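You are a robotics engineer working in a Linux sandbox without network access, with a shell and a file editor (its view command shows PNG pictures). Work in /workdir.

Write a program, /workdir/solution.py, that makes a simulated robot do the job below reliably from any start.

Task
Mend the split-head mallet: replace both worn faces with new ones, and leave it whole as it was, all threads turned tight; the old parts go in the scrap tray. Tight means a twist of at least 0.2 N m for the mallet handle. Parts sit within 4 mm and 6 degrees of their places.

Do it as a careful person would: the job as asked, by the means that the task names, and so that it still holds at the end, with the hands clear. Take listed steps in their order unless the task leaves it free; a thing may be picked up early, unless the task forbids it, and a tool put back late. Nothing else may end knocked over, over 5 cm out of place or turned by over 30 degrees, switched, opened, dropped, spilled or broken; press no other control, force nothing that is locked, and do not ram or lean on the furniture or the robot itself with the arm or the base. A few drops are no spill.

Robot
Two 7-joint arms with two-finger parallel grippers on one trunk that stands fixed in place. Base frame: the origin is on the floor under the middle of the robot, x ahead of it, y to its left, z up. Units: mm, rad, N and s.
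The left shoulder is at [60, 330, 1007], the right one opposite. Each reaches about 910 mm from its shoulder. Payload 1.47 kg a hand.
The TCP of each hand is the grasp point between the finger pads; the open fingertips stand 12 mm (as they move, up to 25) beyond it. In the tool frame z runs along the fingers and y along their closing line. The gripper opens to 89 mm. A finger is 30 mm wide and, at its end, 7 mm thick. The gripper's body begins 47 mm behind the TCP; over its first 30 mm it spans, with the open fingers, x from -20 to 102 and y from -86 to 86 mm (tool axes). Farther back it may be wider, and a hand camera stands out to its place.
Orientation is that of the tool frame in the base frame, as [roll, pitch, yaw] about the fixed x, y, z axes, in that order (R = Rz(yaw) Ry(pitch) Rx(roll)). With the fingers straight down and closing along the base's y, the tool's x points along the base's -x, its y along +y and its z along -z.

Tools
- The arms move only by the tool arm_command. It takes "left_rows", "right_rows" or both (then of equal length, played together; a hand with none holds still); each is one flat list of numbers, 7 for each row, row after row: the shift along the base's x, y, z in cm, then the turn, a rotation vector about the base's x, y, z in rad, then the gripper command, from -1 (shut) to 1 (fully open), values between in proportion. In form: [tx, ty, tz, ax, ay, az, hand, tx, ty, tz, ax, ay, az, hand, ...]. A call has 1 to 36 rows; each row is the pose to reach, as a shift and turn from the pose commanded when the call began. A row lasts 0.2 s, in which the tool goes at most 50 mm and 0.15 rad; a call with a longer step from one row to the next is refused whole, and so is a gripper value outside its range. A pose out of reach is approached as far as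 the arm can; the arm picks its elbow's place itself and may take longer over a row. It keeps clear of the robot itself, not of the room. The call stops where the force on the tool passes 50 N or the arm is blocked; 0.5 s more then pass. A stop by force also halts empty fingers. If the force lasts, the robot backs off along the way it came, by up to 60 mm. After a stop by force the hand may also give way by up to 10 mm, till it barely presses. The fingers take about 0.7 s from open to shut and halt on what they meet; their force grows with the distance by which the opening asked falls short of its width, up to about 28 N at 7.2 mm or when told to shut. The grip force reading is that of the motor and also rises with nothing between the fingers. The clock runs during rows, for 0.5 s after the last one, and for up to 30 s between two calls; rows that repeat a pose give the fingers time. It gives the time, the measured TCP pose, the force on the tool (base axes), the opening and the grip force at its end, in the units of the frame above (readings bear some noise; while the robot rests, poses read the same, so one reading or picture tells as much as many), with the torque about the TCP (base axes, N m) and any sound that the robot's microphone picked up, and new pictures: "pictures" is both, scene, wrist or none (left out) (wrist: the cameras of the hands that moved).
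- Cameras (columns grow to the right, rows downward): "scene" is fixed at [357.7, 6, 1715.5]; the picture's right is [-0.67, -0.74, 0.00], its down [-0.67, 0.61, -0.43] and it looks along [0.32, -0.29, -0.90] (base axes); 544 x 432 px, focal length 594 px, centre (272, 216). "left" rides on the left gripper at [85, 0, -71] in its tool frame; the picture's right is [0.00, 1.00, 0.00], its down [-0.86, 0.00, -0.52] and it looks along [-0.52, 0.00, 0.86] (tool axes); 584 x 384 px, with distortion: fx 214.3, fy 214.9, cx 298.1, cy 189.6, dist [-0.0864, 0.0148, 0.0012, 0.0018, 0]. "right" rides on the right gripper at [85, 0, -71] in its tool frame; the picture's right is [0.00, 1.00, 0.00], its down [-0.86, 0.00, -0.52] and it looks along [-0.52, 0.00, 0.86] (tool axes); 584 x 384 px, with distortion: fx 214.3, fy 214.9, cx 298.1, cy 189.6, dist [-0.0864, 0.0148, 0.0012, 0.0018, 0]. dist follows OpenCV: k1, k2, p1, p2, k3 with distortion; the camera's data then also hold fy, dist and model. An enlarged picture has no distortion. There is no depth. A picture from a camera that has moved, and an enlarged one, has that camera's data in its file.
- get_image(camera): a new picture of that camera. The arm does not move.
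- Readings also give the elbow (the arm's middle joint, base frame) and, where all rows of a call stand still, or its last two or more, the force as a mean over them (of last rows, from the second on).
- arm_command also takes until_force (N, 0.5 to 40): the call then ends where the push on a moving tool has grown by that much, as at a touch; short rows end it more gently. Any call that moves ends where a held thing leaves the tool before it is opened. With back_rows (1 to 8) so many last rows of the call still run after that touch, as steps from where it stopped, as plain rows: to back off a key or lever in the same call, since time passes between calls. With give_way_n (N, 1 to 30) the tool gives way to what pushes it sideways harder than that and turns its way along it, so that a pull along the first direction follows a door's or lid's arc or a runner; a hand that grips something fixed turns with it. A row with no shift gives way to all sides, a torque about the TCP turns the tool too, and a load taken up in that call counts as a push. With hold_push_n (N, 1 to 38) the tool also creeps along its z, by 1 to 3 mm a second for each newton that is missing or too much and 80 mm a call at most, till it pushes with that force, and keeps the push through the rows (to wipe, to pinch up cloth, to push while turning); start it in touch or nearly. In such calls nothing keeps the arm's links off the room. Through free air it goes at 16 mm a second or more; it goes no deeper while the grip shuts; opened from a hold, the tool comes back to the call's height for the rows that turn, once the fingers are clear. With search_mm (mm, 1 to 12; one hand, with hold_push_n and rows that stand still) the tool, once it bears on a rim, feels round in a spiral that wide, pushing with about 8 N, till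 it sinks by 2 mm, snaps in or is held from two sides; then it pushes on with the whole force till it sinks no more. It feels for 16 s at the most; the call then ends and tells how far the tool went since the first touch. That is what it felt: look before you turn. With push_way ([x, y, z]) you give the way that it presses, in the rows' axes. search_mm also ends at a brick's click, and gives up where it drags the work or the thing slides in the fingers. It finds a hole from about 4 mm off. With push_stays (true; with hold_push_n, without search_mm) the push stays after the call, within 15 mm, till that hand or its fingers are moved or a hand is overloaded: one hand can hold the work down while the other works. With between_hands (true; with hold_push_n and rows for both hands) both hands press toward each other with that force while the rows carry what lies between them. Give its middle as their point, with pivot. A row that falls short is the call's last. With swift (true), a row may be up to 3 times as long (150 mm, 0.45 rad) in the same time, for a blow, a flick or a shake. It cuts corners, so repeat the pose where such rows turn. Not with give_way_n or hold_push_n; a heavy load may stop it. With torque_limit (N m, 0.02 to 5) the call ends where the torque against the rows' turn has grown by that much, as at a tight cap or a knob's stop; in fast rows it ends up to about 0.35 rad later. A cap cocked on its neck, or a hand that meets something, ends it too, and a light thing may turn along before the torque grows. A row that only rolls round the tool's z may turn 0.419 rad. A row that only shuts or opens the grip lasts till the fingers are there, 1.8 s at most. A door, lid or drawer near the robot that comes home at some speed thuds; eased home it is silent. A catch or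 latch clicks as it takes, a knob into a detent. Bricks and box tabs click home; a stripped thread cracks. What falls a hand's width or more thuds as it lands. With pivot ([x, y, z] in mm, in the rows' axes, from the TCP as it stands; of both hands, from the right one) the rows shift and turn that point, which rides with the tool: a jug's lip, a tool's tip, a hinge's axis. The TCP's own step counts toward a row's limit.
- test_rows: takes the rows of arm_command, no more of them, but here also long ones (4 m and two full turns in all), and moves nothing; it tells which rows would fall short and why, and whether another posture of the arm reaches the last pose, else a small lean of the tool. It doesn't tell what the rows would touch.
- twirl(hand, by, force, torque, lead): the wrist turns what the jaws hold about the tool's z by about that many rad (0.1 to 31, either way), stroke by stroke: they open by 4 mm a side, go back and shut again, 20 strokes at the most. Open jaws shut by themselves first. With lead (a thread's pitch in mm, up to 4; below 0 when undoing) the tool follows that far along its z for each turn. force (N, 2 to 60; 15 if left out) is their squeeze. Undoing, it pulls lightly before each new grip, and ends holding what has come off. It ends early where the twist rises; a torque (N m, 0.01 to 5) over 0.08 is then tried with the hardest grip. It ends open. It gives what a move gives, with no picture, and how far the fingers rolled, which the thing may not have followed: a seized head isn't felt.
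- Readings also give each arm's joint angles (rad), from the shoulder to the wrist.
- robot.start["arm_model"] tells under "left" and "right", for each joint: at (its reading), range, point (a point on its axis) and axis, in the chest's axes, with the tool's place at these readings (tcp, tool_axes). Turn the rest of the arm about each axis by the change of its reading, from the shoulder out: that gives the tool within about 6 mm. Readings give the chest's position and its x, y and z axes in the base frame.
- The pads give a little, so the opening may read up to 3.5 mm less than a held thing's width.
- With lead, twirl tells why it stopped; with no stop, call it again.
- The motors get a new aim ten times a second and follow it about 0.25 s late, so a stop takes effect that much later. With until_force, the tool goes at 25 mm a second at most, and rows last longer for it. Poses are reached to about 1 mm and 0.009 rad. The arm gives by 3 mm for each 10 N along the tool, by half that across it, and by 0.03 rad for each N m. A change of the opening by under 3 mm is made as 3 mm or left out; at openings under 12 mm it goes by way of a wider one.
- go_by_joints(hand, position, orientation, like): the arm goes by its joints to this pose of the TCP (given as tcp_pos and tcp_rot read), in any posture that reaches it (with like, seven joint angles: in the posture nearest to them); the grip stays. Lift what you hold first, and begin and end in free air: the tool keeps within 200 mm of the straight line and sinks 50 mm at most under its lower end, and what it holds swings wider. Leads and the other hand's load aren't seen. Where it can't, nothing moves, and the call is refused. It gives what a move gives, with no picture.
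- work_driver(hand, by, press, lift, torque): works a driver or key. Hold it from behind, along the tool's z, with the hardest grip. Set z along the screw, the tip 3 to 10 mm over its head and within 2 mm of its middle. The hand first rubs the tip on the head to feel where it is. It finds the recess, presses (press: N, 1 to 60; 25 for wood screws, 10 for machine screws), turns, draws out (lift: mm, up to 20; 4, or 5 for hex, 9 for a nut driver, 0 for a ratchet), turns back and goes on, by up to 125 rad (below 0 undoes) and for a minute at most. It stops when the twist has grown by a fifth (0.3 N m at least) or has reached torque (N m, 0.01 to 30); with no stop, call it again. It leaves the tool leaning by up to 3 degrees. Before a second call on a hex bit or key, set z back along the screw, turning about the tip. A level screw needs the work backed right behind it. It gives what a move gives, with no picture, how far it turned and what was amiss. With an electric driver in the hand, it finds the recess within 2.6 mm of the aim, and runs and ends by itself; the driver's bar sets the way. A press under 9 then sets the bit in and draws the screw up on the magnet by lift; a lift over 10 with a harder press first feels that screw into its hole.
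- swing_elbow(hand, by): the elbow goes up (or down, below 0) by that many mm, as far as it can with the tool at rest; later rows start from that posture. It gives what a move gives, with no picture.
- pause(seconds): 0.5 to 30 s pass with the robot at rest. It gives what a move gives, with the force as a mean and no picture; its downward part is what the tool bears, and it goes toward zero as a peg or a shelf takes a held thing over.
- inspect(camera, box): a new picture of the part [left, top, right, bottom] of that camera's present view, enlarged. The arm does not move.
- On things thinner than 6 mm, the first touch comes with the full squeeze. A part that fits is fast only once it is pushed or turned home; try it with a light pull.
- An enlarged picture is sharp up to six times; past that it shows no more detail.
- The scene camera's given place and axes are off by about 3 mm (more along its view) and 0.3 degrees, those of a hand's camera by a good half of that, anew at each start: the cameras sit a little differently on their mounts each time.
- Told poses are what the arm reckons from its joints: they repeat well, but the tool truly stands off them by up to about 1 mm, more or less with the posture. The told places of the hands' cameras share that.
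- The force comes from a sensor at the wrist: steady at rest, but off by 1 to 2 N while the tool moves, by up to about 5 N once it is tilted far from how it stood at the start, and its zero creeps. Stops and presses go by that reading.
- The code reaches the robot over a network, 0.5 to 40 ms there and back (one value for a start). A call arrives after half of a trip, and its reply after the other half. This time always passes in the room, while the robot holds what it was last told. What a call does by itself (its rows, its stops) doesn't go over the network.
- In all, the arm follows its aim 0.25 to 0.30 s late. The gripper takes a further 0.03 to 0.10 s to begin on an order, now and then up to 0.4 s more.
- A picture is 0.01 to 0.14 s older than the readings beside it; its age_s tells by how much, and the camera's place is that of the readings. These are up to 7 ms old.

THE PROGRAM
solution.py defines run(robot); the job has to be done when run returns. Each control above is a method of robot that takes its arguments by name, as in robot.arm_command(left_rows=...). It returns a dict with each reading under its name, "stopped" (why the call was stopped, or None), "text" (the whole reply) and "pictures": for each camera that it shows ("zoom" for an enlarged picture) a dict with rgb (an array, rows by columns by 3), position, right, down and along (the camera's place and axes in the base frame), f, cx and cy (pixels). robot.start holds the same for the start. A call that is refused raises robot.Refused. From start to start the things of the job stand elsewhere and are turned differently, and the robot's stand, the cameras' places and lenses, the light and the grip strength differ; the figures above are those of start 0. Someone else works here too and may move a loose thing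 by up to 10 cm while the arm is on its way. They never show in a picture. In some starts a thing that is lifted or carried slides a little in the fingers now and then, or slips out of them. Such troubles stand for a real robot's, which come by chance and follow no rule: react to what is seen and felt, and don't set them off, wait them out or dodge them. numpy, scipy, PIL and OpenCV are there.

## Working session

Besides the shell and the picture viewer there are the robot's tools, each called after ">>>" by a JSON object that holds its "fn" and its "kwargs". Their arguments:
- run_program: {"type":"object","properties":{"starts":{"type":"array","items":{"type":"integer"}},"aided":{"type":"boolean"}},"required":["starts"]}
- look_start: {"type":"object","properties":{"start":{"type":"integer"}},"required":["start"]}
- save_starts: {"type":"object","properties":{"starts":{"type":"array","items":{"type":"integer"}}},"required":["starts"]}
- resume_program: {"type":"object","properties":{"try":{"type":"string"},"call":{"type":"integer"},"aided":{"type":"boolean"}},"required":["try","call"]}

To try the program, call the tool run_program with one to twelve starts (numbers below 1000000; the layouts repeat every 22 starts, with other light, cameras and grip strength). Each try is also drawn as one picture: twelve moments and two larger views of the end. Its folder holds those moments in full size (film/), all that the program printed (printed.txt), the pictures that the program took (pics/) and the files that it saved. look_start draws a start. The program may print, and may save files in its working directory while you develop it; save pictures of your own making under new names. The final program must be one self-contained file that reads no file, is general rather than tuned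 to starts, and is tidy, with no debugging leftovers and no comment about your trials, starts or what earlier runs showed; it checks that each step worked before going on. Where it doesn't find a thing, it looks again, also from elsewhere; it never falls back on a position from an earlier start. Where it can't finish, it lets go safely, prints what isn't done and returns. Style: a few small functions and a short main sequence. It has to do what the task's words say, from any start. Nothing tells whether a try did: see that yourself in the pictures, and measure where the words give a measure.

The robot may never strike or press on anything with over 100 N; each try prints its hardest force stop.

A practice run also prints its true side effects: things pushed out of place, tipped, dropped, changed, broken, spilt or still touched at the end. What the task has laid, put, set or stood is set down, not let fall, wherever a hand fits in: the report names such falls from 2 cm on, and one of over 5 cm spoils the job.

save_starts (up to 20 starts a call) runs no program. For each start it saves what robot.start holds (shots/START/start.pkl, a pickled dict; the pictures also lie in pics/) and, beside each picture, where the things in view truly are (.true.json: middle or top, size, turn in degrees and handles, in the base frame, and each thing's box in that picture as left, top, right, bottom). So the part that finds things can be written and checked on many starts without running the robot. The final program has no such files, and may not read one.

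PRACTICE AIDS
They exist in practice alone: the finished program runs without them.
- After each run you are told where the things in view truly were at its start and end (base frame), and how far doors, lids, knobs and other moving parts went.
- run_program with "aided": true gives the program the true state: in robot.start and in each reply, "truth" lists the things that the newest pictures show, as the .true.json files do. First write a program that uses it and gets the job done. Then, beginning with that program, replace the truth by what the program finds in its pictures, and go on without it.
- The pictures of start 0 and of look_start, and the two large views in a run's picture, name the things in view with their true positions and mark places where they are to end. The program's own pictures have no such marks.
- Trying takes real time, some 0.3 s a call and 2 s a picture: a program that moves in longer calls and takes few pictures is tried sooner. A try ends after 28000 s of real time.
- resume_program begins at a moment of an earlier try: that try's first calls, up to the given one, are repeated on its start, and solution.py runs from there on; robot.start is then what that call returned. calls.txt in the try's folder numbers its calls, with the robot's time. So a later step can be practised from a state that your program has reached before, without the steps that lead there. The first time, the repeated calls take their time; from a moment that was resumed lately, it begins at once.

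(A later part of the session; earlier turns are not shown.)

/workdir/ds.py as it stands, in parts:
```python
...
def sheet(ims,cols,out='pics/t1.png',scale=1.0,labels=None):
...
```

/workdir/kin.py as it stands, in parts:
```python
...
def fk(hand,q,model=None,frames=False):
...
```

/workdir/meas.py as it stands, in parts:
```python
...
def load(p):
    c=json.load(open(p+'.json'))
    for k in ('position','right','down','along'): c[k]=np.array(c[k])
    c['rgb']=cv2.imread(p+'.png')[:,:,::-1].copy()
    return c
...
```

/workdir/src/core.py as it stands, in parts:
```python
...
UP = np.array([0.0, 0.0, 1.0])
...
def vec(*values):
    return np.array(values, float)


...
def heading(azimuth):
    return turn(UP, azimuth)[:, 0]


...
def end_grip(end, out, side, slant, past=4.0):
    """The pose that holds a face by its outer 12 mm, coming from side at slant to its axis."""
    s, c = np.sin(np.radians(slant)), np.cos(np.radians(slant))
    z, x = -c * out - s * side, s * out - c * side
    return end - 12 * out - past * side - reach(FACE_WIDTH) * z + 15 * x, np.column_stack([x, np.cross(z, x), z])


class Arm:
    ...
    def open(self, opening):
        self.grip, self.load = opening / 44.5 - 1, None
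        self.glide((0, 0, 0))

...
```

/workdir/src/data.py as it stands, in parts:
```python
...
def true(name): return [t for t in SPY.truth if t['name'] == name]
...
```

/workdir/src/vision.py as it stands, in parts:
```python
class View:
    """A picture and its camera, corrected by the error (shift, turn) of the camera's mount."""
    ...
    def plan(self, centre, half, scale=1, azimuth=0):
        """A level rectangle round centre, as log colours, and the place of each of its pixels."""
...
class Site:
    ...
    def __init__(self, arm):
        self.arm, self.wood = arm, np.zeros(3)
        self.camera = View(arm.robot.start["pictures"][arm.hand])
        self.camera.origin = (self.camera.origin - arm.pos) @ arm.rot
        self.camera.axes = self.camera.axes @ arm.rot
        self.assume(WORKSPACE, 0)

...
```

```bash
cd /workdir && cat src/steps.py
```

```text
def find_mallet(site):
    """Find the mallet's head by its colour, and make sure of it by the holder's screws."""
    for side in (0, 130, -130):
        site.arm.by_joints(WORKSPACE + (-110, side - 30, 350), aim(0, 30), [0.1, 0, 0, 2, 0, 0.5, 0])
        site.wood = np.zeros(3)
        view = site.look()
        site.wood = view.wood = np.median(view.tints(WORKSPACE, (110, 220)), axis=(1, 2))
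        for middle, azimuth in view.patches(JAW, WORKSPACE + 48 * UP, 350):
            site.assume(middle - 48 * UP, azimuth % 180 - 90)
            site.sight(site.look(site.at(0, 0, 10), 80), search=11)
            NOTE('mallet', site.origin, site.azimuth, len(site.sightings))
            if len(site.sightings) > 1:
                return
    raise Failed("the mallet is not to be seen")


def find(site, kind, height, spots):
    """Look over the bench from above one spot after another, till things of this kind show."""
    for spot in spots:
        site.travel(level(spot) + (-70, 0, site.origin[2] + 270), aim(0, 25))
        view = site.look()
        found = [patch for patch in view.patches(kind, site.at(0, 0, height), 420) if view.shows(patch[0])]
        if found:
            return view, found
    raise Failed(f"no {kind.name} is to be seen")


def find_stud(site):
    """The tip of the crown's stud; a crown that has rolled in the holder is set straight first."""
    arm = site.arm
    for _ in range(3):
        view = site.look_down(site.at(0, 0, 25), 60)
        drift = site.sight(view)
        tip, score = view.disc(site.at(0, 0, STUD_TOP - 1), 5.8, 16, (1, 0, 0))
        off = level(tip - drift - site.origin)
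        NOTE('stud', off, score, 'drift', drift, 'M', site.origin, site.azimuth)
        if score > 0.4 and np.linalg.norm(off) < 1.6:
            return site.origin + off, view
        for azimuth in (-90, 0):
            site.travel(site.at(0, 0, 130), site.aim(azimuth))
            arm.open(60)
            arm.move(site.at(0, 0, BOSS_TOP + 2 + reach(12)), step=15)
            arm.grasp(None)
            arm.open(40)
            arm.move(site.at(0, 0, 130), step=15)
    raise Failed("the crown does not lie straight in the holder")


def unscrew_handle(site):
    arm = site.arm
    arm.move(site.at(-90, -90, 300), site.aim(-90))
    arm.move(site.at(0, -70, HANDLE_GRIP))
    site.sight(site.look(site.at(0, 0, 10), 70))
    arm.move(site.at(0, 0, HANDLE_GRIP), step=15)
    for azimuth in (-90, 0, 90, 180):
        arm.swing(site.azimuth + azimuth)
        site.sight(site.look(site.at(0, 0, 10), 70))
    NOTE('M', site.origin, site.azimuth, site.error, len(site.sightings))
    arm.move(site.at(0, 0, HANDLE_GRIP), site.aim(180))
    arm.open(40)
    remaining = 2 * np.pi * (THREAD_START - BOSS_TOP) / PITCH + 1.5
    for _ in range(6):
        remaining -= arm.twirl(by=-max(remaining, 3), lead=-PITCH)
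        if remaining < 0.5 or arm.stopped:
            down = arm.goal
            arm.grasp(KNOB_WIDTH)
            arm.move(down + 18 * UP, step=4)
            arm.rest()
            NOTE('off?', remaining, arm.force)
            if arm.force[2] > -4.5:
                return
            arm.move(down, step=4)
    raise Failed("the handle has not come off")


def meeting(site):
    """Where the right hand holds the handle's knob, and the left its shaft, as it changes hands."""
    knob = site.at(-100, 20, HANDLE_GRIP + 18)
    return knob, aim(50), knob - 120 * UP, aim(-40, 85)


def hand_over(site, left):
    right = site.arm
    knob, knob_rot, shaft, shaft_rot = meeting(site)
    right.move(knob, step=15)
    right.swing(50)
    right.move(knob, knob_rot)
    left.open(60)
    left.move(shaft - 90 * shaft_rot[:, 2], shaft_rot)
    left.move(shaft, step=15)
    left.grasp(SHAFT_WIDTH)
    right.open(45)
    right.move(knob + 75 * UP)
    left.move(site.at(-125, 440, 143), aim(-15, 75))


def take_back(site, left):
    right = site.arm
    knob, knob_rot, shaft, shaft_rot = meeting(site)
    site.travel(knob + 75 * UP, knob_rot)
    right.open(75)
    left.move(shaft, shaft_rot)
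    site.look()
    right.move(knob, step=15)
    right.grasp(KNOB_WIDTH)
    left.open(60)
    left.move(shaft - 100 * shaft_rot[:, 2])
    left.move(vec(520, 250, 1000), aim(-30, 75))


def park_jaw(site):
    """Lift the jaw off the stud and set it down in front of the holder."""
    arm = site.arm
    stud, _ = find_stud(site)
    grip = (BOSS_TOP - 11 + reach(BOSS_WIDTH)) * UP
    site.travel(stud + grip + 55 * UP, site.aim(-90))
    arm.open(45)
    arm.move(stud + grip, step=12)
    arm.grasp(BOSS_WIDTH)
    arm.move(stud + grip + 55 * UP, step=8)
    arm.move(site.at(-123, 0, 55) + grip)
    arm.move(site.at(-123, 0, -18) + grip, step=15)
    if not arm.touch(-24 * UP, 3, 1.5):
        raise Failed("the jaw did not come to rest")
    NOTE('park', arm.pos - site.origin - grip)
    arm.open(45)
    arm.move(site.at(-123, 0, 55) + grip)


def tray_below(site, azimuth):
    """A view from above the tray, its middle and the azimuth of its length."""
    for attempt in range(3):
        view = site.look_down(site.tray, 130, azimuth)
        for middle, azimuth in view.patches(TRAY, site.tray, 220)[:1]:
            site.tray = middle
            if np.linalg.norm(level(middle - view.origin)) < 40:
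                return view, middle, (azimuth + 30) % 180 - 30
            break
        else:
            site.tray = find(site, TRAY, 24, [site.at(-40, y, 0) for y in (150, 60, 220)])[1][0][0]
    raise Failed("the scrap tray is not to be seen")


def scrap_face(site, side):
    """Lift the worn face on this side out of the crown and lay it in the tray."""
    arm = site.arm
    out = heading(site.azimuth + 90 * side)
    pos, rot = end_grip(site.at(0, side * FACE_END, AXIS), out, UP, 90, past=7)
    site.travel(pos + 95 * UP, rot)
    arm.open(50)
    arm.move(pos, step=15)
    arm.grasp(FACE_WIDTH)
    arm.move(pos + 2 * out + 95 * UP, step=12)
    view, tray, azimuth = tray_below(site, 50)
    along = heading(azimuth)
    free = [view.share(TRAY, tray + x * along, (16, 36), azimuth) for x in (-34, 14)]
    spot = tray + along * (-34 if free[0] > free[1] - 0.15 else 14) - 1 * UP
    NOTE('tray', tray, azimuth, *free)
    pos, rot = end_grip(along * FACE_LENGTH / 2, along, UP, 90, past=7)
    lean = turn(np.cross(heading(azimuth_of(tray - SHOULDER)), UP), 15)
    pos, rot = spot + lean @ pos, lean @ rot
    site.travel(pos + 60 * UP, rot)
    site.look()
    arm.move(pos + 12 * UP, step=15)
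    if not arm.touch(-20 * UP, 2.5, 1.5):
        raise Failed("the worn face did not come to rest")
    arm.open(45)
    arm.move(arm.goal + 90 * UP)
    view, tray, azimuth = tray_below(site, azimuth_of(rot[:, 0]))
    NOTE('in tray', 1 - view.share(TRAY, tray, (54, 39), azimuth))


def approach(site, view, face, others):
    """The azimuth from which the tilted hand has room to take an upright face."""
    wall = next((y for y in range(-100, -600, -5) if view.share(WALL, site.at(-40, y, 0), (80, 2)) > 0.7), -600)
    posts = [(site.origin, 8, STUD_TOP), (site.origin, 45, 40), (site.at(-123, 0, 0), 42, 37)]
    posts += [(other, 19, FACE_LENGTH) for other in others]
    outline = ((24, -15, 34), (0, -15, 42), (-25, -15, 55), (-47, -20, 66), (-77, -30, 66), (-120, -40, 50))
    hand = np.array([(x, y, z) for z, x, half in outline for y in np.linspace(-half, half, 7)])
    straight = azimuth_of(face - SHOULDER)

    def merit(azimuth):
        pos, rot = end_grip(face, UP, -heading(azimuth), 65)
        points = pos + hand @ rot.T
        gaps = [np.maximum(np.linalg.norm(level(points - middle), axis=1) - radius,
                           points[:, 2] - site.origin[2] - top).min() for middle, radius, top in posts]
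        return min(*gaps, points[:, 1].min() - site.at(0, wall, 0)[1], 15) - abs(azimuth - straight) / 10

    best = max(straight + np.arange(-40, 41, 2), key=merit)
    NOTE('approach', wall, straight, best, merit(best))
    return best


def take_new_face(site):
    arm = site.arm
    view, found = find(site, NEW, 24, [site.at(-20, y, 0) for y in (-180, -90, -250, 50)])
    faces = sorted((middle + 10 * UP for middle, _ in found if abs(middle - site.origin)[:2].max() > 58),
                   key=lambda face: face[0])
    NOTE('faces', *faces)
    face = faces[0]
    azimuth = approach(site, view, face, faces[1:])
    pos, rot = end_grip(face, UP, -heading(azimuth), 65)
    arm.open(54)
    arm.by_joints(pos + 140 * UP - 10 * heading(azimuth), rot, [np.radians(azimuth), 0.5, 0, 2.2, 0, -0.8, 0])
    for height in (45, 0):
        face, score = site.look(face, 40).disc(face, 18.5, 12)
        NOTE('face', face, score)
        if score < 0.42:
            raise Failed("the new face is no longer where it was")
        pos, rot = end_grip(face, UP, -heading(azimuth), 65)
        arm.move(pos + height * UP, step=20 if height else 10)
    arm.grasp(FACE_WIDTH)
    arm.move(pos + 100 * UP, step=15)
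    arm.move(site.at(-95, -130, 200), aim(0, 65))
    arm.by_joints(site.at(-95, -130, 200), aim(0, 10), [0, 0.2, 0, 2.0, 0, 0.85, 0])


def seat_face(site, side):
    """Slide the held face against the end of its pocket, then lower it in."""
    arm = site.arm
    out = heading(site.azimuth + 90 * side)
    pos, rot = end_grip(site.at(0, side * FACE_END, AXIS), out, aim(site.azimuth, 12) @ -UP, 65)
    arm.move(pos + 7 * out + 90 * UP, rot)
    arm.move(pos + 7 * out + 10 * UP, step=20)
    arm.touch(-13 * out, 1.0, 0.5)
    arm.move(arm.pos + 0.3 * out)
    arm.touch(-16 * UP, 2, 1)
    NOTE('seat', arm.pos - pos)
    arm.open(48)
    arm.move(arm.goal + 10 * out + 90 * UP, step=15)
    arm.move(site.at(-40, 0, 160), site.aim(90 * side))
    stud, view = find_stud(site)
    NOTE('seated', *[view.share(SEATED, site.at(0, side * y, 52), half, site.azimuth) for y, half in ((20, (10, 6)), (36, (15, 12)))])


def hops():
    """Places to try round a target, nearest first."""
    return [vec(0, 0, 0)] * 2 + [0.6 * np.sqrt(k) * heading(137.5 * k) for k in range(2, 26)]


def fit_jaw(site):
    arm = site.arm
    stud, _ = find_stud(site)
    view = site.look_down(site.at(-123, 0, 25), 70)
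    (jaw, azimuth), = view.patches(JAW, site.at(-123, 0, 20), 150)[:1]
    hole, score = view.disc(level(jaw) + (site.origin[2] + 35) * UP, 7, 8, DARK)
    NOTE('jaw', jaw, azimuth, hole, score)
    grip = (reach(BOSS_WIDTH) - 11) * UP
    rot = aim(azimuth % 180 - 180)
    site.travel(hole + grip + 60 * UP, rot)
    arm.open(45)
    arm.move(hole + grip, step=15)
    offset = (hole - arm.pos) @ rot[:, 0] * site.aim(-90)[:, 0]
    arm.grasp(BOSS_WIDTH)
    arm.move(hole + grip + 90 * UP, step=15)
    seat = stud - offset + BOSS_TOP * UP + grip
    arm.move(seat + 58 * UP, site.aim(-90))
    site.look(arm.pos, 40)
    for hop in hops():
        arm.move(seat + hop + 51 * UP, step=10)
        arm.touch(-58 * UP, 3, 2)
        NOTE('jaw down', arm.pos - seat)
        if arm.pos[2] < seat[2] + 9:
            break
        arm.move(level(arm.goal) + (seat[2] + 51) * UP, step=10)
    else:
        raise Failed("the jaw does not go over the stud")
    arm.open(45)
    arm.move(seat + 58 * UP, step=15)


def screw_handle(site, stud):
    arm = site.arm
    arm.swing(150)
    arm.move(site.at(-72, 0, 205), aim(150))
    if not arm.touch(-45 * UP, 3, 2):
        raise Failed("the handle's end did not reach the bench")
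    length = arm.pos[2] - site.origin[2]
    clear = (length + STUD_TOP + 4) * UP
    NOTE('length', length)
    arm.move(site.at(-72, 0, 0) + clear)

    def ferrule():
        guess = arm.pos - (length - FERRULE) * UP
        view = site.look(guess - 25 * UP, 34)
        drift = site.sight(view)
        middle, score = view.disc(guess, 12, 14, WARM, facing=arm.rot[:, 0])
        NOTE('ferrule', middle - arm.pos, score, drift, 'to stud', middle - drift - stud)
        return middle, drift

    hang = ferrule()[0] - arm.pos
    arm.move(rot=Rotation.align_vectors([-UP], [hang])[0].as_matrix() @ arm.rot)
    arm.move(stud + clear, step=15)
    for hop in hops():
        middle, drift = ferrule()
        arm.move(level(arm.pos + stud + drift + hop - middle) + (site.origin[2] * UP + clear))
        arm.touch(-14 * UP, 3, 1.5)
        nut = arm.pos[2] - site.origin[2] - length
        NOTE('nut at', nut)
        if nut < (STUD_TOP + THREAD_START) / 2:
            break
        ferrule()
        arm.move(level(arm.goal) + site.origin[2] * UP + clear)
    else:
        raise Failed("the handle does not go onto the stud")
    for _ in range(3):
        before = arm.pos[2]
        arm.glide(-1.3 * UP, -4.6 * UP)
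        arm.touch(-3 * UP, 3, 1)
        NOTE('sunk', before - arm.pos[2])
        if arm.pos[2] < before - 0.5:
            break
        arm.glide(1.5 * UP, 4.6 * UP)
        arm.touch(-5 * UP, 3, 1)
    arm.open(36)
    arm.move(level(stud) + arm.goal[2] * UP, aim(azimuth_of(arm.rot[:, 0])))
    for _ in range(3):
        rolled = arm.twirl(by=31, lead=PITCH, torque=0.4)
        NOTE('tight', rolled, arm.pos[2] - site.origin[2] - length, arm.stopped)
        if arm.stopped:
            break
    if "torque" not in arm.stopped:
        raise Failed("the handle is not tight")
    arm.open(89)
    arm.move(site.at(0, 0, HANDLE_GRIP), aim(azimuth_of(arm.rot[:, 0])))
    arm.swing(0)
    arm.move(site.at(-120, 0, 250), step=20)


def run(robot):
    right, left = Arm(robot, "right"), Arm(robot, "left")
    site = Site(right)
    try:
        left.by_joints(vec(520, 250, 1000), aim(-30, 75), [0.3, 0.4, 0, 1.9, 0, -0.5, 0])
        find_mallet(site)
        site.tray = site.look().patches(TRAY, site.at(0, 100, 24), 300)[0][0]
        unscrew_handle(site)
        hand_over(site, left)
        park_jaw(site)
        for side in (1, -1):
            scrap_face(site, side)
        find_stud(site)
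        for side in (1, -1):
            take_new_face(site)
            seat_face(site, side)
        fit_jaw(site)
        stud, _ = find_stud(site)
        take_back(site, left)
        screw_handle(site, stud)
        site.look()
    except Failed as trouble:
        print("FAILED", trouble)
        NOTE("FAILED", trouble)
        for camera in ("right", "left", "scene"):
            robot.get_image(camera=camera)
```

```bash
cd /workdir && ls; ls runs 2>/dev/null | tail -30; ls tries 2>/dev/null | tail; cat tl.sh mv.py vt.py ds.py kin.py
```

```text
aided.py
b.sh
c1.py
crop.py
ds.py
exp.py
k2.py
k3.py
k4.py
kin.py
lib.py
meas.py
mv.py
p.sh
pics
runs
shots
slips.py
solution.py
src
start0
t.py
tile.py
tl.sh
v1.py
v2.py
v3.py
vt.py
014_start22
014_start23
014_start24
014_start26
014_start29
014_start30
014_start32
014_start34
014_start36
014_start37
014_start38
014_start43
015_start45
015_start48
015_start56
015_start58
016_start58
017_start48
018_start44
018_start46
018_start49
018_start51
018_start52
018_start54
018_start55
018_start57
018_start59
018_start60
019_start54
020_start54
# tl.sh run nlines : the calls before the failure
sed '/# FAILED/q' runs/$1/log.txt | tail -$2 | sed 's/run>//; s/, /,/g' | cut -c1-${3:-170}
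grep -A1 "# FAILED" runs/$1/log.txt | tail -1 | cut -c1-220
# things that moved while far from both hands' work, and in-hand slides
import sys,json,glob,numpy as np
for f in sorted(glob.glob(f'runs/{sys.argv[1]}*/calls.jsonl')):
    first=None; out=[]; seen=set()
    for l in open(f):
        c=json.loads(l)
        if 'left the tool' in (c.get('stopped') or ''): out.append(f"SLIP {c['n']} {c['hand']} {'>'.join(c['by'][1:])} z{c[c['hand']+'_tcp_pos'][2]-740:.0f} t{c['time_s']:.0f}")
        for t in c.get('truth',[]):
            if t['name'] in('new face','scrap tray','mallet leaflet','nail set') and (t['name']!='new face' or t['centre'][2]<765):
                k=(t['name'],round(t['centre'][0]),round(t['centre'][1]))
                if not any(k[0]==s[0] and abs(k[1]-s[1])+abs(k[2]-s[2])<5 for s in seen):
                    if sum(s[0]==k[0] for s in seen)>=(2 if k[0]=='new face' else 1): out.append(f"MOVED {c['n']} {k} {'>'.join(c['by'][1:2])}")
                    seen.add(k)
    if out: print(f.split('/')[1],*out,sep=' | ')
exec(open('src/core.py').read()); exec(open('src/vision.py').read())
from ds import *
np.set_printoptions(precision=2,suppress=True,linewidth=200)
def T(s,n): return [t for t in s['truth'] if t['name']==n]
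def cen(t): return np.array(t.get('centre',t.get('top')),float)
def wood_of(run): return np.median(View(loadcam(shots(run)[0]['file'])).tints(WORKSPACE,(110,220)),axis=(1,2))
def V(s,err=np.zeros(6)): return View(loadcam(s['file']),err,wood_of(s['run']))
def M_of(run): M=cen(T(shots(run)[0],'mallet jaw')[0]); M[2]=740; return M
import json, glob, numpy as np, cv2, os
from scipy.spatial.transform import Rotation
def loadcam(f):
    c=json.load(open(f[:-4]+'.json'))
    for k in ('position','right','down','along'): c[k]=np.array(c[k])
    c['rgb']=cv2.imread(f)[:,:,::-1].copy(); return c
def shots(run):
    fs=sorted((f for f in glob.glob(f'runs/{run}/pics/*.png') if not os.path.basename(f).startswith('000')),key=lambda f:int(os.path.basename(f).split('_')[0]))
    out=[]; last={}
    for l in open(f'runs/{run}/calls.jsonl'):
        r=json.loads(l)
        if r['call'] in ('get_image','inspect'):
            if len(out)>=len(fs): break
            h=r['hand']
            out.append(dict(n=r['n'],by='>'.join(r['by']),file=fs[len(out)],truth=r.get('truth',[]),hand=h,run=run,pos=np.array(last[h+'_tcp_pos']),rot=Rotation.from_euler('xyz',last[h+'_tcp_rot']).as_matrix(),opening=last[h+'_opening'],last=last))
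        else: last=r
    return out
def shot(run,n): return [s for s in shots(run) if s['n']==n][0]
def sheet(ims,cols,out='pics/t1.png',scale=1.0,labels=None):
    ims=[np.ascontiguousarray(i) for i in ims]
    ims=[cv2.resize(i,None,fx=scale,fy=scale,interpolation=cv2.INTER_AREA if scale<1 else cv2.INTER_CUBIC) for i in ims]
    h=max(i.shape[0] for i in ims); w=max(i.shape[1] for i in ims); rows=(len(ims)+cols-1)//cols
    o=np.zeros((rows*h,cols*w,3),np.uint8)
    for k,i in enumerate(ims):
        if i.ndim==2: i=np.dstack([i]*3)
        i=np.ascontiguousarray(i.astype(np.uint8))
        if labels: cv2.putText(i,str(labels[k]),(3,13),0,0.42,(255,255,0),1)
        o[k//cols*h:k//cols*h+i.shape[0],k%cols*w:k%cols*w+i.shape[1]]=i
    cv2.imwrite(out,o[:,:,::-1])
def view(runs,ns,cols=None,scale=0.75,out='pics/t1.png',gamma=1.0):
    L=[(r,n) for r in runs for n in ns]
    sheet([(255*(loadcam(shot(r,n)['file'])['rgb']/255.)**gamma).astype(np.uint8) for r,n in L],cols or len(ns),out,scale,[f'{r} {n}' for r,n in L])
R12=[f'012_start{s}' for s in (6,9,20,3)]
import numpy as np, pickle
from scipy.spatial.transform import Rotation as Rot
from scipy.optimize import least_squares
S=pickle.load(open('/workdir/shots/0/start.pkl','rb'))
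def fk(hand,q,model=None,frames=False):
    m=(model or S['arm_model'])[hand]
    R=np.eye(3); t=np.zeros(3); pts=[]
    for a,p,ax,qi in zip(m['at'],m['point'],m['axis'],q):
        p=np.array(p); ax=np.array(ax); ax=ax/np.linalg.norm(ax)
        Ri=Rot.from_rotvec(ax*(qi-a)).as_matrix()
        pts.append(R@p+t+[0,0,1007])
        t=R@(p-Ri@p)+t; R=R@Ri
    pos=R@np.array(m['tcp'])+t+[0,0,1007]; Rt=R@np.array(m['tool_axes']).T
    return (pos,Rt,pts) if frames else (pos,Rt)
def ik(hand,pos,R,q0=None,w=1e-3):
    m=S['arm_model'][hand]; q0=np.array(m['at'] if q0 is None else q0); rg=np.array(m['range'])
    def f(q):
        p,Rt=fk(hand,q)
        return np.r_[p-pos,300*Rot.from_matrix(Rt@R.T).as_rotvec(),w*(q-q0)]
    r=least_squares(f,np.clip(q0,rg[:,0]+1e-3,rg[:,1]-1e-3),bounds=(rg[:,0],rg[:,1]))
    return r.x,np.linalg.norm(r.fun[:6])
DOWN=np.diag([-1.,1,-1])
if __name__=='__main__':
    for y in (-230,-180,-130):
        for z in (980,1000,1010,1020,1030,1040,1060,1080):
            q,e=ik('right',np.array([705,y,z]),DOWN)
            print(y,z,np.round(q,2),round(e,1))
```

View /workdir/start0/pics/000_scene.png

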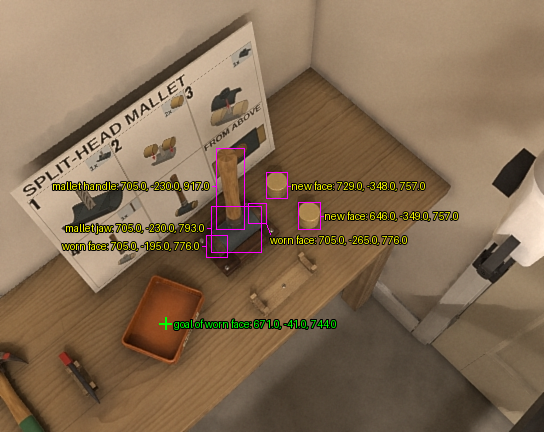

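```bash
cd /workdir && ls shots | sort -n | tr '\n' ' '; python - <<'E'
import json,glob,numpy as np
for s in range(22):
    fs=glob.glob(f'shots/{s}/pics/*.true.json')+glob.glob(f'shots/{s}/*.true.json')
    T={}
    for f in fs:
        j=json.load(open(f))
        L=j if isinstance(j,list) else j.get('things',j)
        for t in L:
            c=t.get('centre',t.get('top'))
            T[(t['name'],tuple(np.round(c[:2])))]=t
    M=[k[1] for k in T if k[0]=='mallet jaw'][0]
    print(s,'M',M[1],'faces',[(int(k[1][0]),int(k[1][1]-M[1])) for k in T if k[0]=='new face'],'tray',[(int(k[1][0]),int(k[1][1]-M[1]),T[k]['yaw']) for k in T if k[0]=='scrap tray'],[(k[0],k[1],T[k].get('size')) for k in T if k[0] not in('new face','scrap tray','mallet jaw','worn face','mallet handle')])
E
cat k4.py | head -60
```

```text
0 1 2 3 4 5 6 7 8 9 10 11 12 13 14 15 16 17 18 19 20 21 0 M -230.0 faces [(646, -119), (729, -118)] tray [] [('scrap', (np.float64(671.0), np.float64(-41.0)), [119.0, 89.0])]
1 M -180.0 faces [(643, -143), (745, -268)] tray [(657, 183, -55.0)] [('scrap', (np.float64(657.0), np.float64(3.0)), [119.0, 89.0])]
2 M -230.0 faces [(622, -105), (742, -182)] tray [] [('scrap', (np.float64(678.0), np.float64(-79.0)), [119.0, 89.0])]
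3 M -230.0 faces [(726, -136), (608, -175)] tray [] [('scrap', (np.float64(652.0), np.float64(-62.0)), [119.0, 89.0])]
4 M -230.0 faces [(617, -293), (734, -142)] tray [] [('scrap', (np.float64(666.0), np.float64(-30.0)), [119.0, 89.0])]
5 M -130.0 faces [(700, -224), (663, -108)] tray [(646, 189, -50.0)] [('scrap', (np.float64(646.0), np.float64(59.0)), [119.0, 89.0])]
6 M -130.0 faces [(840, -311), (595, -184)] tray [] [('scrap', (np.float64(620.0), np.float64(31.0)), [119.0, 89.0])]
7 M -230.0 faces [(732, -256), (580, -104)] tray [] [('scrap', (np.float64(642.0), np.float64(-47.0)), [119.0, 89.0])]
8 M -130.0 faces [(819, -314), (635, -125)] tray [(635, 198, -110.0)] [('scrap', (np.float64(635.0), np.float64(68.0)), [119.0, 89.0])]
9 M -230.0 faces [(725, -321), (675, -182)] tray [(628, 212, -116.0)] [('scrap', (np.float64(628.0), np.float64(-18.0)), [119.0, 89.0])]
10 M -130.0 faces [(714, -152), (831, -256)] tray [] [('scrap', (np.float64(670.0), np.float64(94.0)), [119.0, 89.0])]
11 M -180.0 faces [(622, -134), (705, -162)] tray [] [('scrap', (np.float64(697.0), np.float64(-6.0)), [119.0, 89.0])]
12 M -130.0 faces [(646, -163), (588, -262)] tray [] [('scrap', (np.float64(696.0), np.float64(58.0)), [119.0, 89.0])]
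13 M -130.0 faces [(623, -108), (671, -189)] tray [(665, 149, -75.0)] [('scrap', (np.float64(665.0), np.float64(19.0)), [119.0, 89.0])]
14 M -130.0 faces [(723, -106), (735, -277)] tray [] [('scrap', (np.float64(626.0), np.float64(18.0)), [119.0, 89.0])]
15 M -130.0 faces [(803, -299), (663, -275)] tray [] [('scrap', (np.float64(608.0), np.float64(60.0)), [119.0, 89.0])]
16 M -130.0 faces [(835, -253), (759, -238)] tray [] [('scrap', (np.float64(660.0), np.float64(47.0)), [119.0, 89.0])]
17 M -130.0 faces [(614, -229), (740, -278)] tray [] [('scrap', (np.float64(679.0), np.float64(42.0)), [119.0, 89.0])]
18 M -130.0 faces [(601, -231), (657, -97)] tray [] [('scrap', (np.float64(632.0), np.float64(62.0)), [119.0, 89.0])]
19 M -180.0 faces [(717, -163), (622, -88)] tray [] [('scrap', (np.float64(648.0), np.float64(-8.0)), [119.0, 89.0])]
20 M -130.0 faces [(642, -80), (732, -156)] tray [(700, 187, -88.0)] [('scrap', (np.float64(700.0), np.float64(57.0)), [119.0, 89.0])]
21 M -230.0 faces [(751, -269), (683, -236)] tray [(674, 208, -98.0)] [('scrap', (np.float64(674.0), np.float64(-22.0)), [119.0, 89.0])]
from k3 import *
for s in range(22):
    L=LAY[s]; M=V(705,L['M'],0)
    qs,e=ik('right',V(580,-250,1060),aim(0,45),[0.1,0,0,2,0,0.3,0])
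    qh,e=ik('right',V(600,M[1]-130,950),aim(0,10),[0.0,0.3,0,1.8,0,0.9,0])
    for F in L['F']:
        F=V(*F); az=azim(F-SH); gap=F[1]-(M[1]-366)
        while gap-60*np.sin(np.radians(az))-66*np.cos(np.radians(az))<18: az-=1
        p,R=end_grip(F+17*UP,UP,-hdir(az),65)
        q0,e0=ik('right',p+[0,0,140]-10*hdir(az),R,[np.radians(az),0.5,0,2.2,0,-0.8,0])
        q1,e0=ik('right',p+[0,0,140]-max(0,F[0]-650)*hdir(azim(F-SH)),R,q0)
        print(s,F,round(az),path(qs,q0,M[1]),path(q0,qh,M[1]),path(q1,qh,M[1]))
print(qh)
```

```bash
cd /workdir && sh tl.sh 018_start54 16 200; cat runs/018_start46/log.txt | sed 's/run>//; s/, /,/g' | cut -c1-150 | sed -n '1,200p' | grep -v "rest\b" | awk 'NR>=60 && NR<=125'
```

```text
128 328s r take_new_face>find>look>rest [614.5,-308.7,1007.0] az0 F [-0.7,-0.2,-0.1] o 48.4 q [0.1,-0.0,-0.1,2.1,-0.0,0.6,0.1] 
129 get_image r take_new_face>find>look
# faces [ 828.93 -384.97  771.76]
# approach -365 -4.09 -4.09 15.0
130 330s r take_new_face>open [614.0,-309.7,1008.0] az0 F [-0.5,-0.1,-0.1] o 54.2 q [0.1,-0.0,-0.1,2.1,-0.0,0.6,0.1] 
131 332s r take_new_face>by_joints [807.8,-383.5,923.6] az-4 F [-0.9,-0.1,-0.4] o 54.2 q [-0.1,0.7,0.0,1.8,0.0,-0.5,-0.0] 
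132 333s r take_new_face>look>rest [807.6,-383.1,923.4] az-4 F [-0.8,-0.1,-0.4] o 54.2 q [-0.1,0.7,0.0,1.8,0.0,-0.5,-0.0] 
133 inspect r take_new_face>look
# face [ 830.31 -385.76  771.76] 0.84
134 334s r take_new_face>move [818.7,-385.0,828.8] az-4 F [-0.5,0.4,-0.6] o 54.2 q [-0.1,1.0,0.0,1.7,0.0,-0.6,-0.0] 
135 335s r take_new_face>look>rest [818.3,-384.9,828.7] az-4 F [-0.6,-0.1,-0.5] o 54.2 q [-0.1,1.0,0.0,1.7,0.0,-0.6,-0.0] 
136 inspect r take_new_face>look
# face [ 830.75 -385.78  771.76] 0.8
137 337s r take_new_face>move [819.7,-380.8,787.0] az-4 F [-0.7,-0.1,-0.6] o 54.2 q [-0.1,1.1,0.0,1.6,0.0,-0.7,-0.0] 
138 338s r take_new_face>move [820.9,-380.9,786.1] az-4 F [-0.7,-0.1,-0.5] o 54.2 q [-0.1,1.1,0.0,1.6,0.0,-0.7,-0.0] 
# FAILED the right arm did not get to [ 819. -385.  784.] 
139 get_image r run handle[590, 309, 933]/-16/10
66 inspect r tray_below>look_down>look jaw[582,-230,760]/-89/0 handle[589,207,936]/-15/10 worn face[629,-140,862]/43/105
# tray [678.27 -78.47 766.68] 84.87 1.0 1.0
67 236s r scrap_face>travel>move [673.0,-94.1,844.8] az86 F [-0.2,-0.4,-0.8] o 37.8 q [0.1,0.6,0.3,1.7,-0.3,0.6,-0.9] 
69 get_image r scrap_face>look worn face[675,-113,826]/20/97
70 238s r scrap_face>move [673.0,-93.9,796.6] az85 F [0.2,-0.7,-0.5] o 37.8 q [0.1,0.7,0.3,1.7,-0.3,0.5,-0.9] 
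71 241s r scrap_face>touch [672.6,-93.7,783.0] az86 F [0.2,-0.5,0.1] o 37.8 q [0.1,0.7,0.3,1.7,-0.3,0.5,-0.9] ose now lies on the row's line,as far al
72 242s r scrap_face>open [672.5,-93.7,782.8] az86 F [-0.2,-0.6,-0.3] o 45.1 q [0.1,0.7,0.3,1.7,-0.3,0.5,-0.9] 
73 243s r scrap_face>move [672.3,-94.5,872.2] az86 F [-0.2,-0.8,0.0] o 45.1 q [0.1,0.6,0.3,1.6,-0.3,0.7,-1.0] 
74 244s r scrap_face>tray_below>look_down>travel>move [672.8,-142.9,882.5] az86 F [-0.1,-1.0,-0.2] o 45.1 q [-0.1,0.6,0.5,1.5,-0.0,1.0,-1.2] 
76 inspect r tray_below>look_down>look worn face[674,-111,763]/-4/90
# in tray 0.16
77 247s r scrap_face>travel>move [634.8,-230.2,899.0] az86 F [0.1,-0.4,-0.2] o 45.1 q [-0.1,0.5,0.4,1.7,-0.2,1.1,-1.2] 
78 252s r scrap_face>travel>swing [634.7,-230.4,898.8] az-90 F [-0.1,-0.6,-0.6] o 45.1 q [0.3,0.4,-0.1,1.7,0.1,1.0,1.7] 
79 253s r scrap_face>travel>move [705.1,-284.7,886.9] az-90 F [0.3,-0.5,-0.2] o 45.1 q [0.2,0.7,-0.1,1.3,0.1,1.2,1.6] 
80 254s r scrap_face>open [704.3,-285.2,886.7] az-90 F [0.1,-0.6,-0.3] o 50.6 q [0.2,0.7,-0.1,1.3,0.1,1.2,1.6] 
81 256s r scrap_face>move [704.5,-284.8,791.8] az-90 F [0.0,-0.6,-0.1] o 50.6 q [0.2,0.8,-0.1,1.4,0.1,1.0,1.6] 
82 258s r scrap_face>grasp [704.6,-284.8,792.0] az-90 F [0.1,-0.5,0.0] o 38.1 q [0.2,0.8,-0.1,1.4,0.1,1.0,1.6] 
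83 260s r scrap_face>move [704.8,-287.3,886.7] az-90 F [0.1,-0.6,-0.9] o 38.1 q [0.2,0.7,-0.1,1.3,0.1,1.2,1.6] 
84 261s r scrap_face>tray_below>look_down>travel>move [634.2,-230.5,898.5] az-90 F [0.0,-0.5,-0.7] o 38.1 q [0.3,0.4,-0.1,1.7,0.1,1.0,1.7] 
85 265s r scrap_face>tray_below>look_down>travel>swing [635.5,-229.9,899.0] az50 F [0.1,-0.8,-0.3] o 38.1 q [-0.0,0.4,0.2,1.7,-0.1,1.0,-0.6] 
86 266s r scrap_face>tray_below>look_down>travel>move [637.9,-127.6,882.6] az50 F [-0.6,-0.8,-1.1] o 38.1 q [-0.0,0.4,0.4,1.8,-0.0,0.7,-0.6] 
88 inspect r tray_below>look_down>look worn face[627,-139,862]/50/75 crown[704,-230,787]/-90/0
# tray [678.31 -78.57 766.68] 84.81 0.48 1.0
89 269s r scrap_face>travel>move [677.9,-47.0,844.7] az86 F [0.0,-0.5,-0.2] o 38.1 q [0.2,0.7,0.3,1.5,-0.3,0.7,-0.8] 
91 get_image r scrap_face>look worn face[679,-64,826]/23/83
92 272s r scrap_face>move [677.1,-46.9,796.8] az86 F [0.2,-0.5,-0.4] o 38.1 q [0.2,0.8,0.3,1.6,-0.4,0.6,-0.8] 
93 274s r scrap_face>touch [677.2,-46.7,782.7] az86 F [0.3,-0.5,0.3] o 38.1 q [0.2,0.8,0.3,1.6,-0.4,0.6,-0.8] ose now lies on the row's line,as far al
94 275s r scrap_face>open [677.2,-46.7,782.6] az86 F [0.3,-0.6,0.0] o 45.1 q [0.2,0.8,0.3,1.6,-0.4,0.6,-0.8] 
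95 277s r scrap_face>move [676.6,-47.1,872.0] az86 F [-0.1,-0.6,-0.2] o 45.1 q [0.2,0.6,0.4,1.5,-0.3,0.7,-0.9] 
96 279s r scrap_face>tray_below>look_down>travel>move [672.0,-142.1,882.2] az86 F [-0.3,-0.6,-0.1] o 45.1 q [-0.2,0.7,0.5,1.5,-0.1,1.0,-1.2] 
98 inspect r tray_below>look_down>look worn face[680,-63,763]/-4/90
# in tray 0.33
99 283s r find_stud>look_down>travel>move [640.8,-228.7,882.4] az-0 F [-0.1,-0.7,-0.1] o 45.1 q [0.1,0.3,0.1,2.0,-0.1,0.6,0.3] 
101 inspect r find_stud>look_down>look
# stud [-0.29  0.01  0.  ] 0.85 drift [0.07 0.21 0.  ] M [ 704.65 -229.43  739.17] 0.03
102 286s r take_new_face>find>travel>move [614.6,-409.1,1008.4] az0 F [0.2,-0.7,-0.3] o 45.1 q [-0.2,-0.0,-0.0,2.1,0.1,0.6,-0.2] 
104 get_image r take_new_face>find>look
# faces [ 621.15 -331.93  773.17] [ 743.65 -410.43  773.17]
# approach -365 -0.2 11.8 13.8
105 288s r take_new_face>open [614.9,-409.2,1008.4] az0 F [0.2,-0.9,0.0] o 54.4 q [-0.2,0.0,-0.0,2.1,0.1,0.6,-0.2] 
106 291s r take_new_face>by_joints [600.0,-336.0,924.5] az12 F [0.3,-0.7,-0.1] o 54.4 q [-0.2,0.3,-0.1,2.6,-0.5,-0.9,0.2] 
108 inspect r take_new_face>look
# face [ 621.45 -334.24  773.17] 0.8
109 294s r take_new_face>move [610.7,-337.3,830.3] az11 F [0.0,-0.8,-0.1] o 54.4 q [-0.2,0.7,-0.0,2.5,-0.4,-1.1,0.0] 
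111 inspect r take_new_face>look
# face [ 621.45 -334.04  773.17] 0.72
112 297s r take_new_face>move [609.8,-336.6,785.4] az11 F [-0.1,-0.8,0.0] o 54.4 q [-0.2,0.8,-0.0,2.4,-0.4,-1.2,0.0] 
113 298s r take_new_face>grasp [610.2,-337.2,785.9] az11 F [-0.1,-0.6,0.7] o 37.8 q [-0.2,0.8,-0.0,2.4,-0.4,-1.2,0.0] 
114 300s r take_new_face>move [609.9,-337.0,885.8] az11 F [-0.1,-0.6,-0.6] o 37.8 q [-0.2,0.5,-0.0,2.5,-0.5,-1.0,0.1] 
115 301s r take_new_face>move [609.7,-360.2,939.3] az-1 F [0.5,-1.0,-0.5] o 37.8 q [-0.1,0.2,-0.0,2.6,-0.2,-0.8,0.1] 
116 304s r take_new_face>by_joints [610.2,-360.0,939.5] az0 F [-0.1,-0.8,-0.7] o 37.8 q [-0.1,0.2,0.0,2.0,0.0,0.8,-0.1] 
117 307s r seat_face>move [702.1,-158.3,876.4] az84 F [0.2,-0.5,-0.7] o 37.8 q [0.3,0.8,0.1,1.2,-0.6,1.2,-0.8] 
118 308s r seat_face>move [701.9,-158.4,796.4] az85 F [0.1,-0.2,-0.5] o 37.8 q [0.3,0.9,0.1,1.3,-0.7,1.1,-0.8] 
119 313s r seat_face>touch [701.6,-166.7,796.2] az85 F [0.4,0.1,-0.6] o 37.8 q [0.3,0.9,0.1,1.3,-0.7,1.1,-0.8] ose now lies on the row's line,as far a
120 314s r seat_face>move [701.6,-166.7,796.1] az85 F [0.4,-0.3,-0.6] o 37.8 q [0.3,0.9,0.1,1.3,-0.7,1.1,-0.8] 
121 316s r seat_face>touch [701.7,-166.4,788.1] az85 F [-0.1,-0.6,0.2] o 37.8 q [0.3,0.9,0.1,1.3,-0.7,1.0,-0.8] ose now lies on the row's line,as far 
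# seat [-0.51 -0.76  1.66]
122 317s r seat_face>open [701.7,-166.4,788.0] az85 F [0.2,-0.8,-0.1] o 48.3 q [0.3,0.9,0.1,1.3,-0.7,1.0,-0.8] 
123 319s r seat_face>move [701.8,-156.4,878.4] az85 F [0.4,-0.5,-0.1] o 48.3 q [0.3,0.8,0.1,1.3,-0.6,1.2,-0.8] 
124 322s r seat_face>move [665.0,-228.0,899.3] az90 F [-0.3,-0.9,-0.2] o 48.3 q [-0.1,0.6,0.3,1.5,-0.2,1.1,-1.3] 
125 325s r seat_face>find_stud>look_down>travel>move [641.2,-228.1,882.7] az-0 F [0.0,-0.9,-0.5] o 48.3 q [0.1,0.3,0.1,2.0,-0.1,0.6,0.3] 
127 inspect r find_stud>look_down>look new face[704,-195,776]/-180/90 handle[589,207,935]/-15/10
# stud [-0.38 -0.16  0.  ] 0.89 drift [-0.    0.09  0.  ] M [ 704.64 -229.41  739.18] 0.03
# seated 0.77 1.0
128 328s r take_new_face>find>travel>move [614.8,-408.6,1009.1] az-0 F [-0.2,-0.5,-0.6] o 48.3 q [-0.1,-0.0,-0.1,2.1,0.1,0.6,-0.2] 
130 get_image r take_new_face>find>look handle[589,207,935]/-15/11
```

```bash
cd /workdir && cat > t.py <<'E'
from vt import *
import pickle
ims=[];lab=[]
for s in (6,8,10,15,16,1,14,17,21,2):
    S=pickle.load(open(f'shots/{s}/start.pkl','rb'))
    v=View(S['pictures']['scene'])
    M={6:-130,8:-130,10:-130,15:-130,16:-130,1:-180,14:-130,17:-130,21:-230,2:-230}[s]
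    im,g=v.plan(vec(770,M-230,745),(130,150),1)
    im=np.exp(im)-4
    im=np.clip(im*255/np.percentile(im,99.5),0,255).astype(np.uint8)[::-1].copy()
    for y in range(-100,-380,-50): cv2.putText(im,str(y),(0,int(150-(y+230))),0,0.35,(0,255,0),1); im[int(150-(y+230)),140:160]=(0,255,0)
    ims.append(im);lab.append(s)
sheet(ims,5,labels=lab,scale=1.1)
E
python t.py; python -c "
from kin import *
print(S['arm_model']['right']['range'])"
```

```text
[[-3.05433, 3.05433], [-2.02458, 2.05949], [-3.05433, 3.05433], [-0.05236, 3.15905], [-3.05433, 3.05433], [-1.65806, 3.10669], [-3.05433, 3.05433]]
```

View /workdir/pics/t1.png

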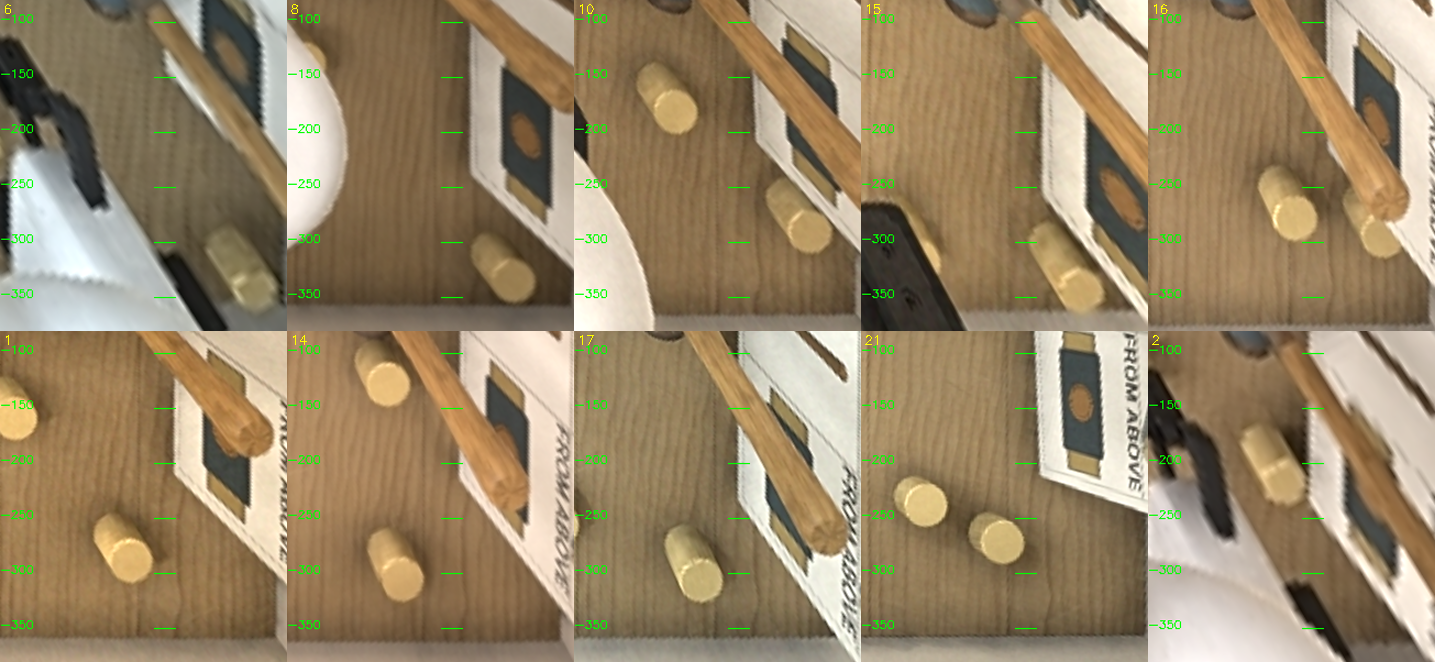

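```bash
cd /workdir && cat > t.py <<'E'
from vt import *
import kin
m=kin.S['arm_model']['right']
for k in range(7): print(k,np.round(m['point'][k],1),np.round(m['axis'][k],2),round(m['at'][k],2))
print(m['tcp'])
def axes(q):
    R=np.eye(3); out=[]
    for a,ax,qi in zip(m['at'],m['axis'],q):
        ax=np.array(ax)/np.linalg.norm(ax); out.append(R@ax); R=R@Rotation.from_rotvec(ax*(qi-a)).as_matrix()
    return out
F=vec(835,-383,774)
for az in (0,10):
  p,R=end_grip(F,UP,-heading(az),65)
  for j3 in (-1.5,-1,-0.5,0,0.5,1,1.5):
    def solve(q0):
        from scipy.optimize import least_squares
        def f(x):
            q=np.r_[x[:2],j3,x[2:]]; P,Rt=kin.fk('right',q)
            return np.r_[P-p,300*Rotation.from_matrix(Rt@R.T).as_rotvec()]
        r=least_squares(f,q0); return np.r_[r.x[:2],j3,r.x[2:]],r.cost
    q,e=solve([-0.1,1.1,1.6,0,-0.7,0])
    P,Rt,pts=kin.fk('right',q,frames=True)
    print(az,j3,q,round(e,1),'elbow',pts[3].round(),'wrist',pts[5].round(),'j6ax',axes(q)[5])
E
python t.py; ls runs/018_start54 runs/018_start54/film runs/020_start54; cat src/x1.py
```

```text
0 [  60. -330.    0.] [0. 0. 1.] -1.02
1 [  60. -330.    0.] [0.85 0.52 0.  ] -0.75
2 [ -44.3 -160.9  215.3] [-0.36  0.58  0.73] 0.56
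3 [  -3.4 -174.   245.5] [ 0.52  0.78 -0.36] 2.17
4 [ 297.1 -330.8  337.1] [ 0.84 -0.53  0.06] 0.37
5 [ 297.1 -330.8  337.1] [0.53 0.85 0.  ] 1.63
6 [ 361.4 -371.5  240.1] [ 0. -0. -1.] 2.58
[361.4, -371.5, 90.3]
0 -1.5 [ 0.5   1.75 -1.5   1.4  -0.31 -0.93  1.78] 0.0 elbow [ 337. -237.  951.] wrist [ 607. -457.  905.] j6ax [-0.41 -0.21 -0.89]
0 -1 [ 0.41  1.41 -1.    1.46 -0.38 -0.82  1.23] 0.0 elbow [ 347. -255. 1025.] wrist [ 589. -455.  867.] j6ax [-0.4   0.34 -0.85]
0 -0.5 [ 0.17  1.19 -0.5   1.52 -0.32 -0.72  0.66] 0.0 elbow [ 349. -305. 1074.] wrist [ 574. -430.  836.] j6ax [-0.26  0.79 -0.55]
0 0 [-0.12  1.11  0.    1.56 -0.17 -0.66  0.09] 0.0 elbow [ 344. -363. 1091.] wrist [ 568. -390.  821.] j6ax [-0.04  1.   -0.08]
0 0.5 [-0.41  1.17  0.5   1.57  0.04 -0.65 -0.53] 0.0 elbow [ 335. -421. 1078.] wrist [ 572. -344.  831.] j6ax [0.21 0.86 0.46]
0 1 [-0.64  1.39  1.    1.54  0.26 -0.69 -1.22] 0.0 elbow [ 322. -469. 1031.] wrist [ 589. -312.  866.] j6ax [0.4  0.35 0.85]
0 1.5 [-0.74  1.74  1.5   1.47  0.37 -0.8  -1.9 ] 0.0 elbow [ 308. -485.  954.] wrist [ 610. -311.  912.] j6ax [ 0.4  -0.32  0.86]
10 -1.5 [ 0.35  1.75 -1.5   1.23 -0.28 -1.07  1.67] 0.0 elbow [ 348. -282.  951.] wrist [ 620. -498.  897.] j6ax [-0.4  -0.17 -0.9 ]
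10 -1 [ 0.26  1.46 -1.    1.28 -0.51 -0.96  1.24] 0.0 elbow [ 356. -297. 1012.] wrist [ 606. -497.  868.] j6ax [-0.45  0.25 -0.86]
10 -0.5 [ 0.05  1.24 -0.5   1.36 -0.64 -0.81  0.81] 0.0 elbow [ 353. -341. 1059.] wrist [ 591. -482.  843.] j6ax [-0.42  0.62 -0.66]
10 0 [-0.24  1.15  0.    1.44 -0.63 -0.66  0.34] 0.0 elbow [ 341. -397. 1078.] wrist [ 578. -454.  825.] j6ax [-0.3   0.9  -0.31]
10 0.5 [-0.53  1.2   0.5   1.54 -0.41 -0.53 -0.29] 0.0 elbow [ 323. -454. 1070.] wrist [ 569. -408.  824.] j6ax [-0.05  0.97  0.26]
10 1 [-0.75  1.39  1.    1.58  0.09 -0.49 -1.19] 0.0 elbow [ 305. -497. 1033.] wrist [ 579. -356.  864.] j6ax [0.32 0.44 0.84]
10 1.5 [-0.83  1.7   1.5   1.49  0.56 -0.59 -2.13] 0.0 elbow [ 294. -509.  964.] wrist [ 609. -357.  927.] j6ax [ 0.44 -0.46  0.77]
runs/018_start54:
calls.jsonl
calls.txt
film
film.png
log.txt
pics
printed.txt
solution.py

runs/018_start54/film:
00_0s.png
01_15s.png
02_26s.png
03_34s.png
04_175s.png
05_196s.png
06_223s.png
07_252s.png
08_281s.png
09_298s.png
10_333s.png
11_338s.png

runs/020_start54:
calls.jsonl
calls.txt
film
film.png
log.txt
pics
printed.txt
solution.py

def run(robot):
    a = Arm(robot, 'right'); a.grip = 54/44.5-1
    p0 = a.pos.copy()
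    def g(d, w=(0, 0, 0)):
        global cmd
        a.glide(d, w, step=8); cmd = cmd + d; print(cmd - p0, a.pos - cmd, a.force, a.stopped[:40])
    global cmd; cmd = p0.copy()
    g(vec(0, 0, -45))
    r = robot.pause(seconds=3); print(r['right_tcp_pos'] - cmd); robot.get_image(camera='right'); robot.get_image(camera='scene')
    g(vec(0, 0, 0.5)); g(vec(0, -3, 0)); g(vec(0, -3, 0)); g(vec(0, 6, 0)); g(vec(0, 0, 45)); g(vec(-60, 0, 0)); g(vec(0, 0, -45)); g(vec(-60, 0, 0));  g(vec(0, 0, 45)); g(vec(120, 0, 0)); g(vec(0, 0, 0), (0, 0, 0.15)); g(vec(0, 0, -45))
```

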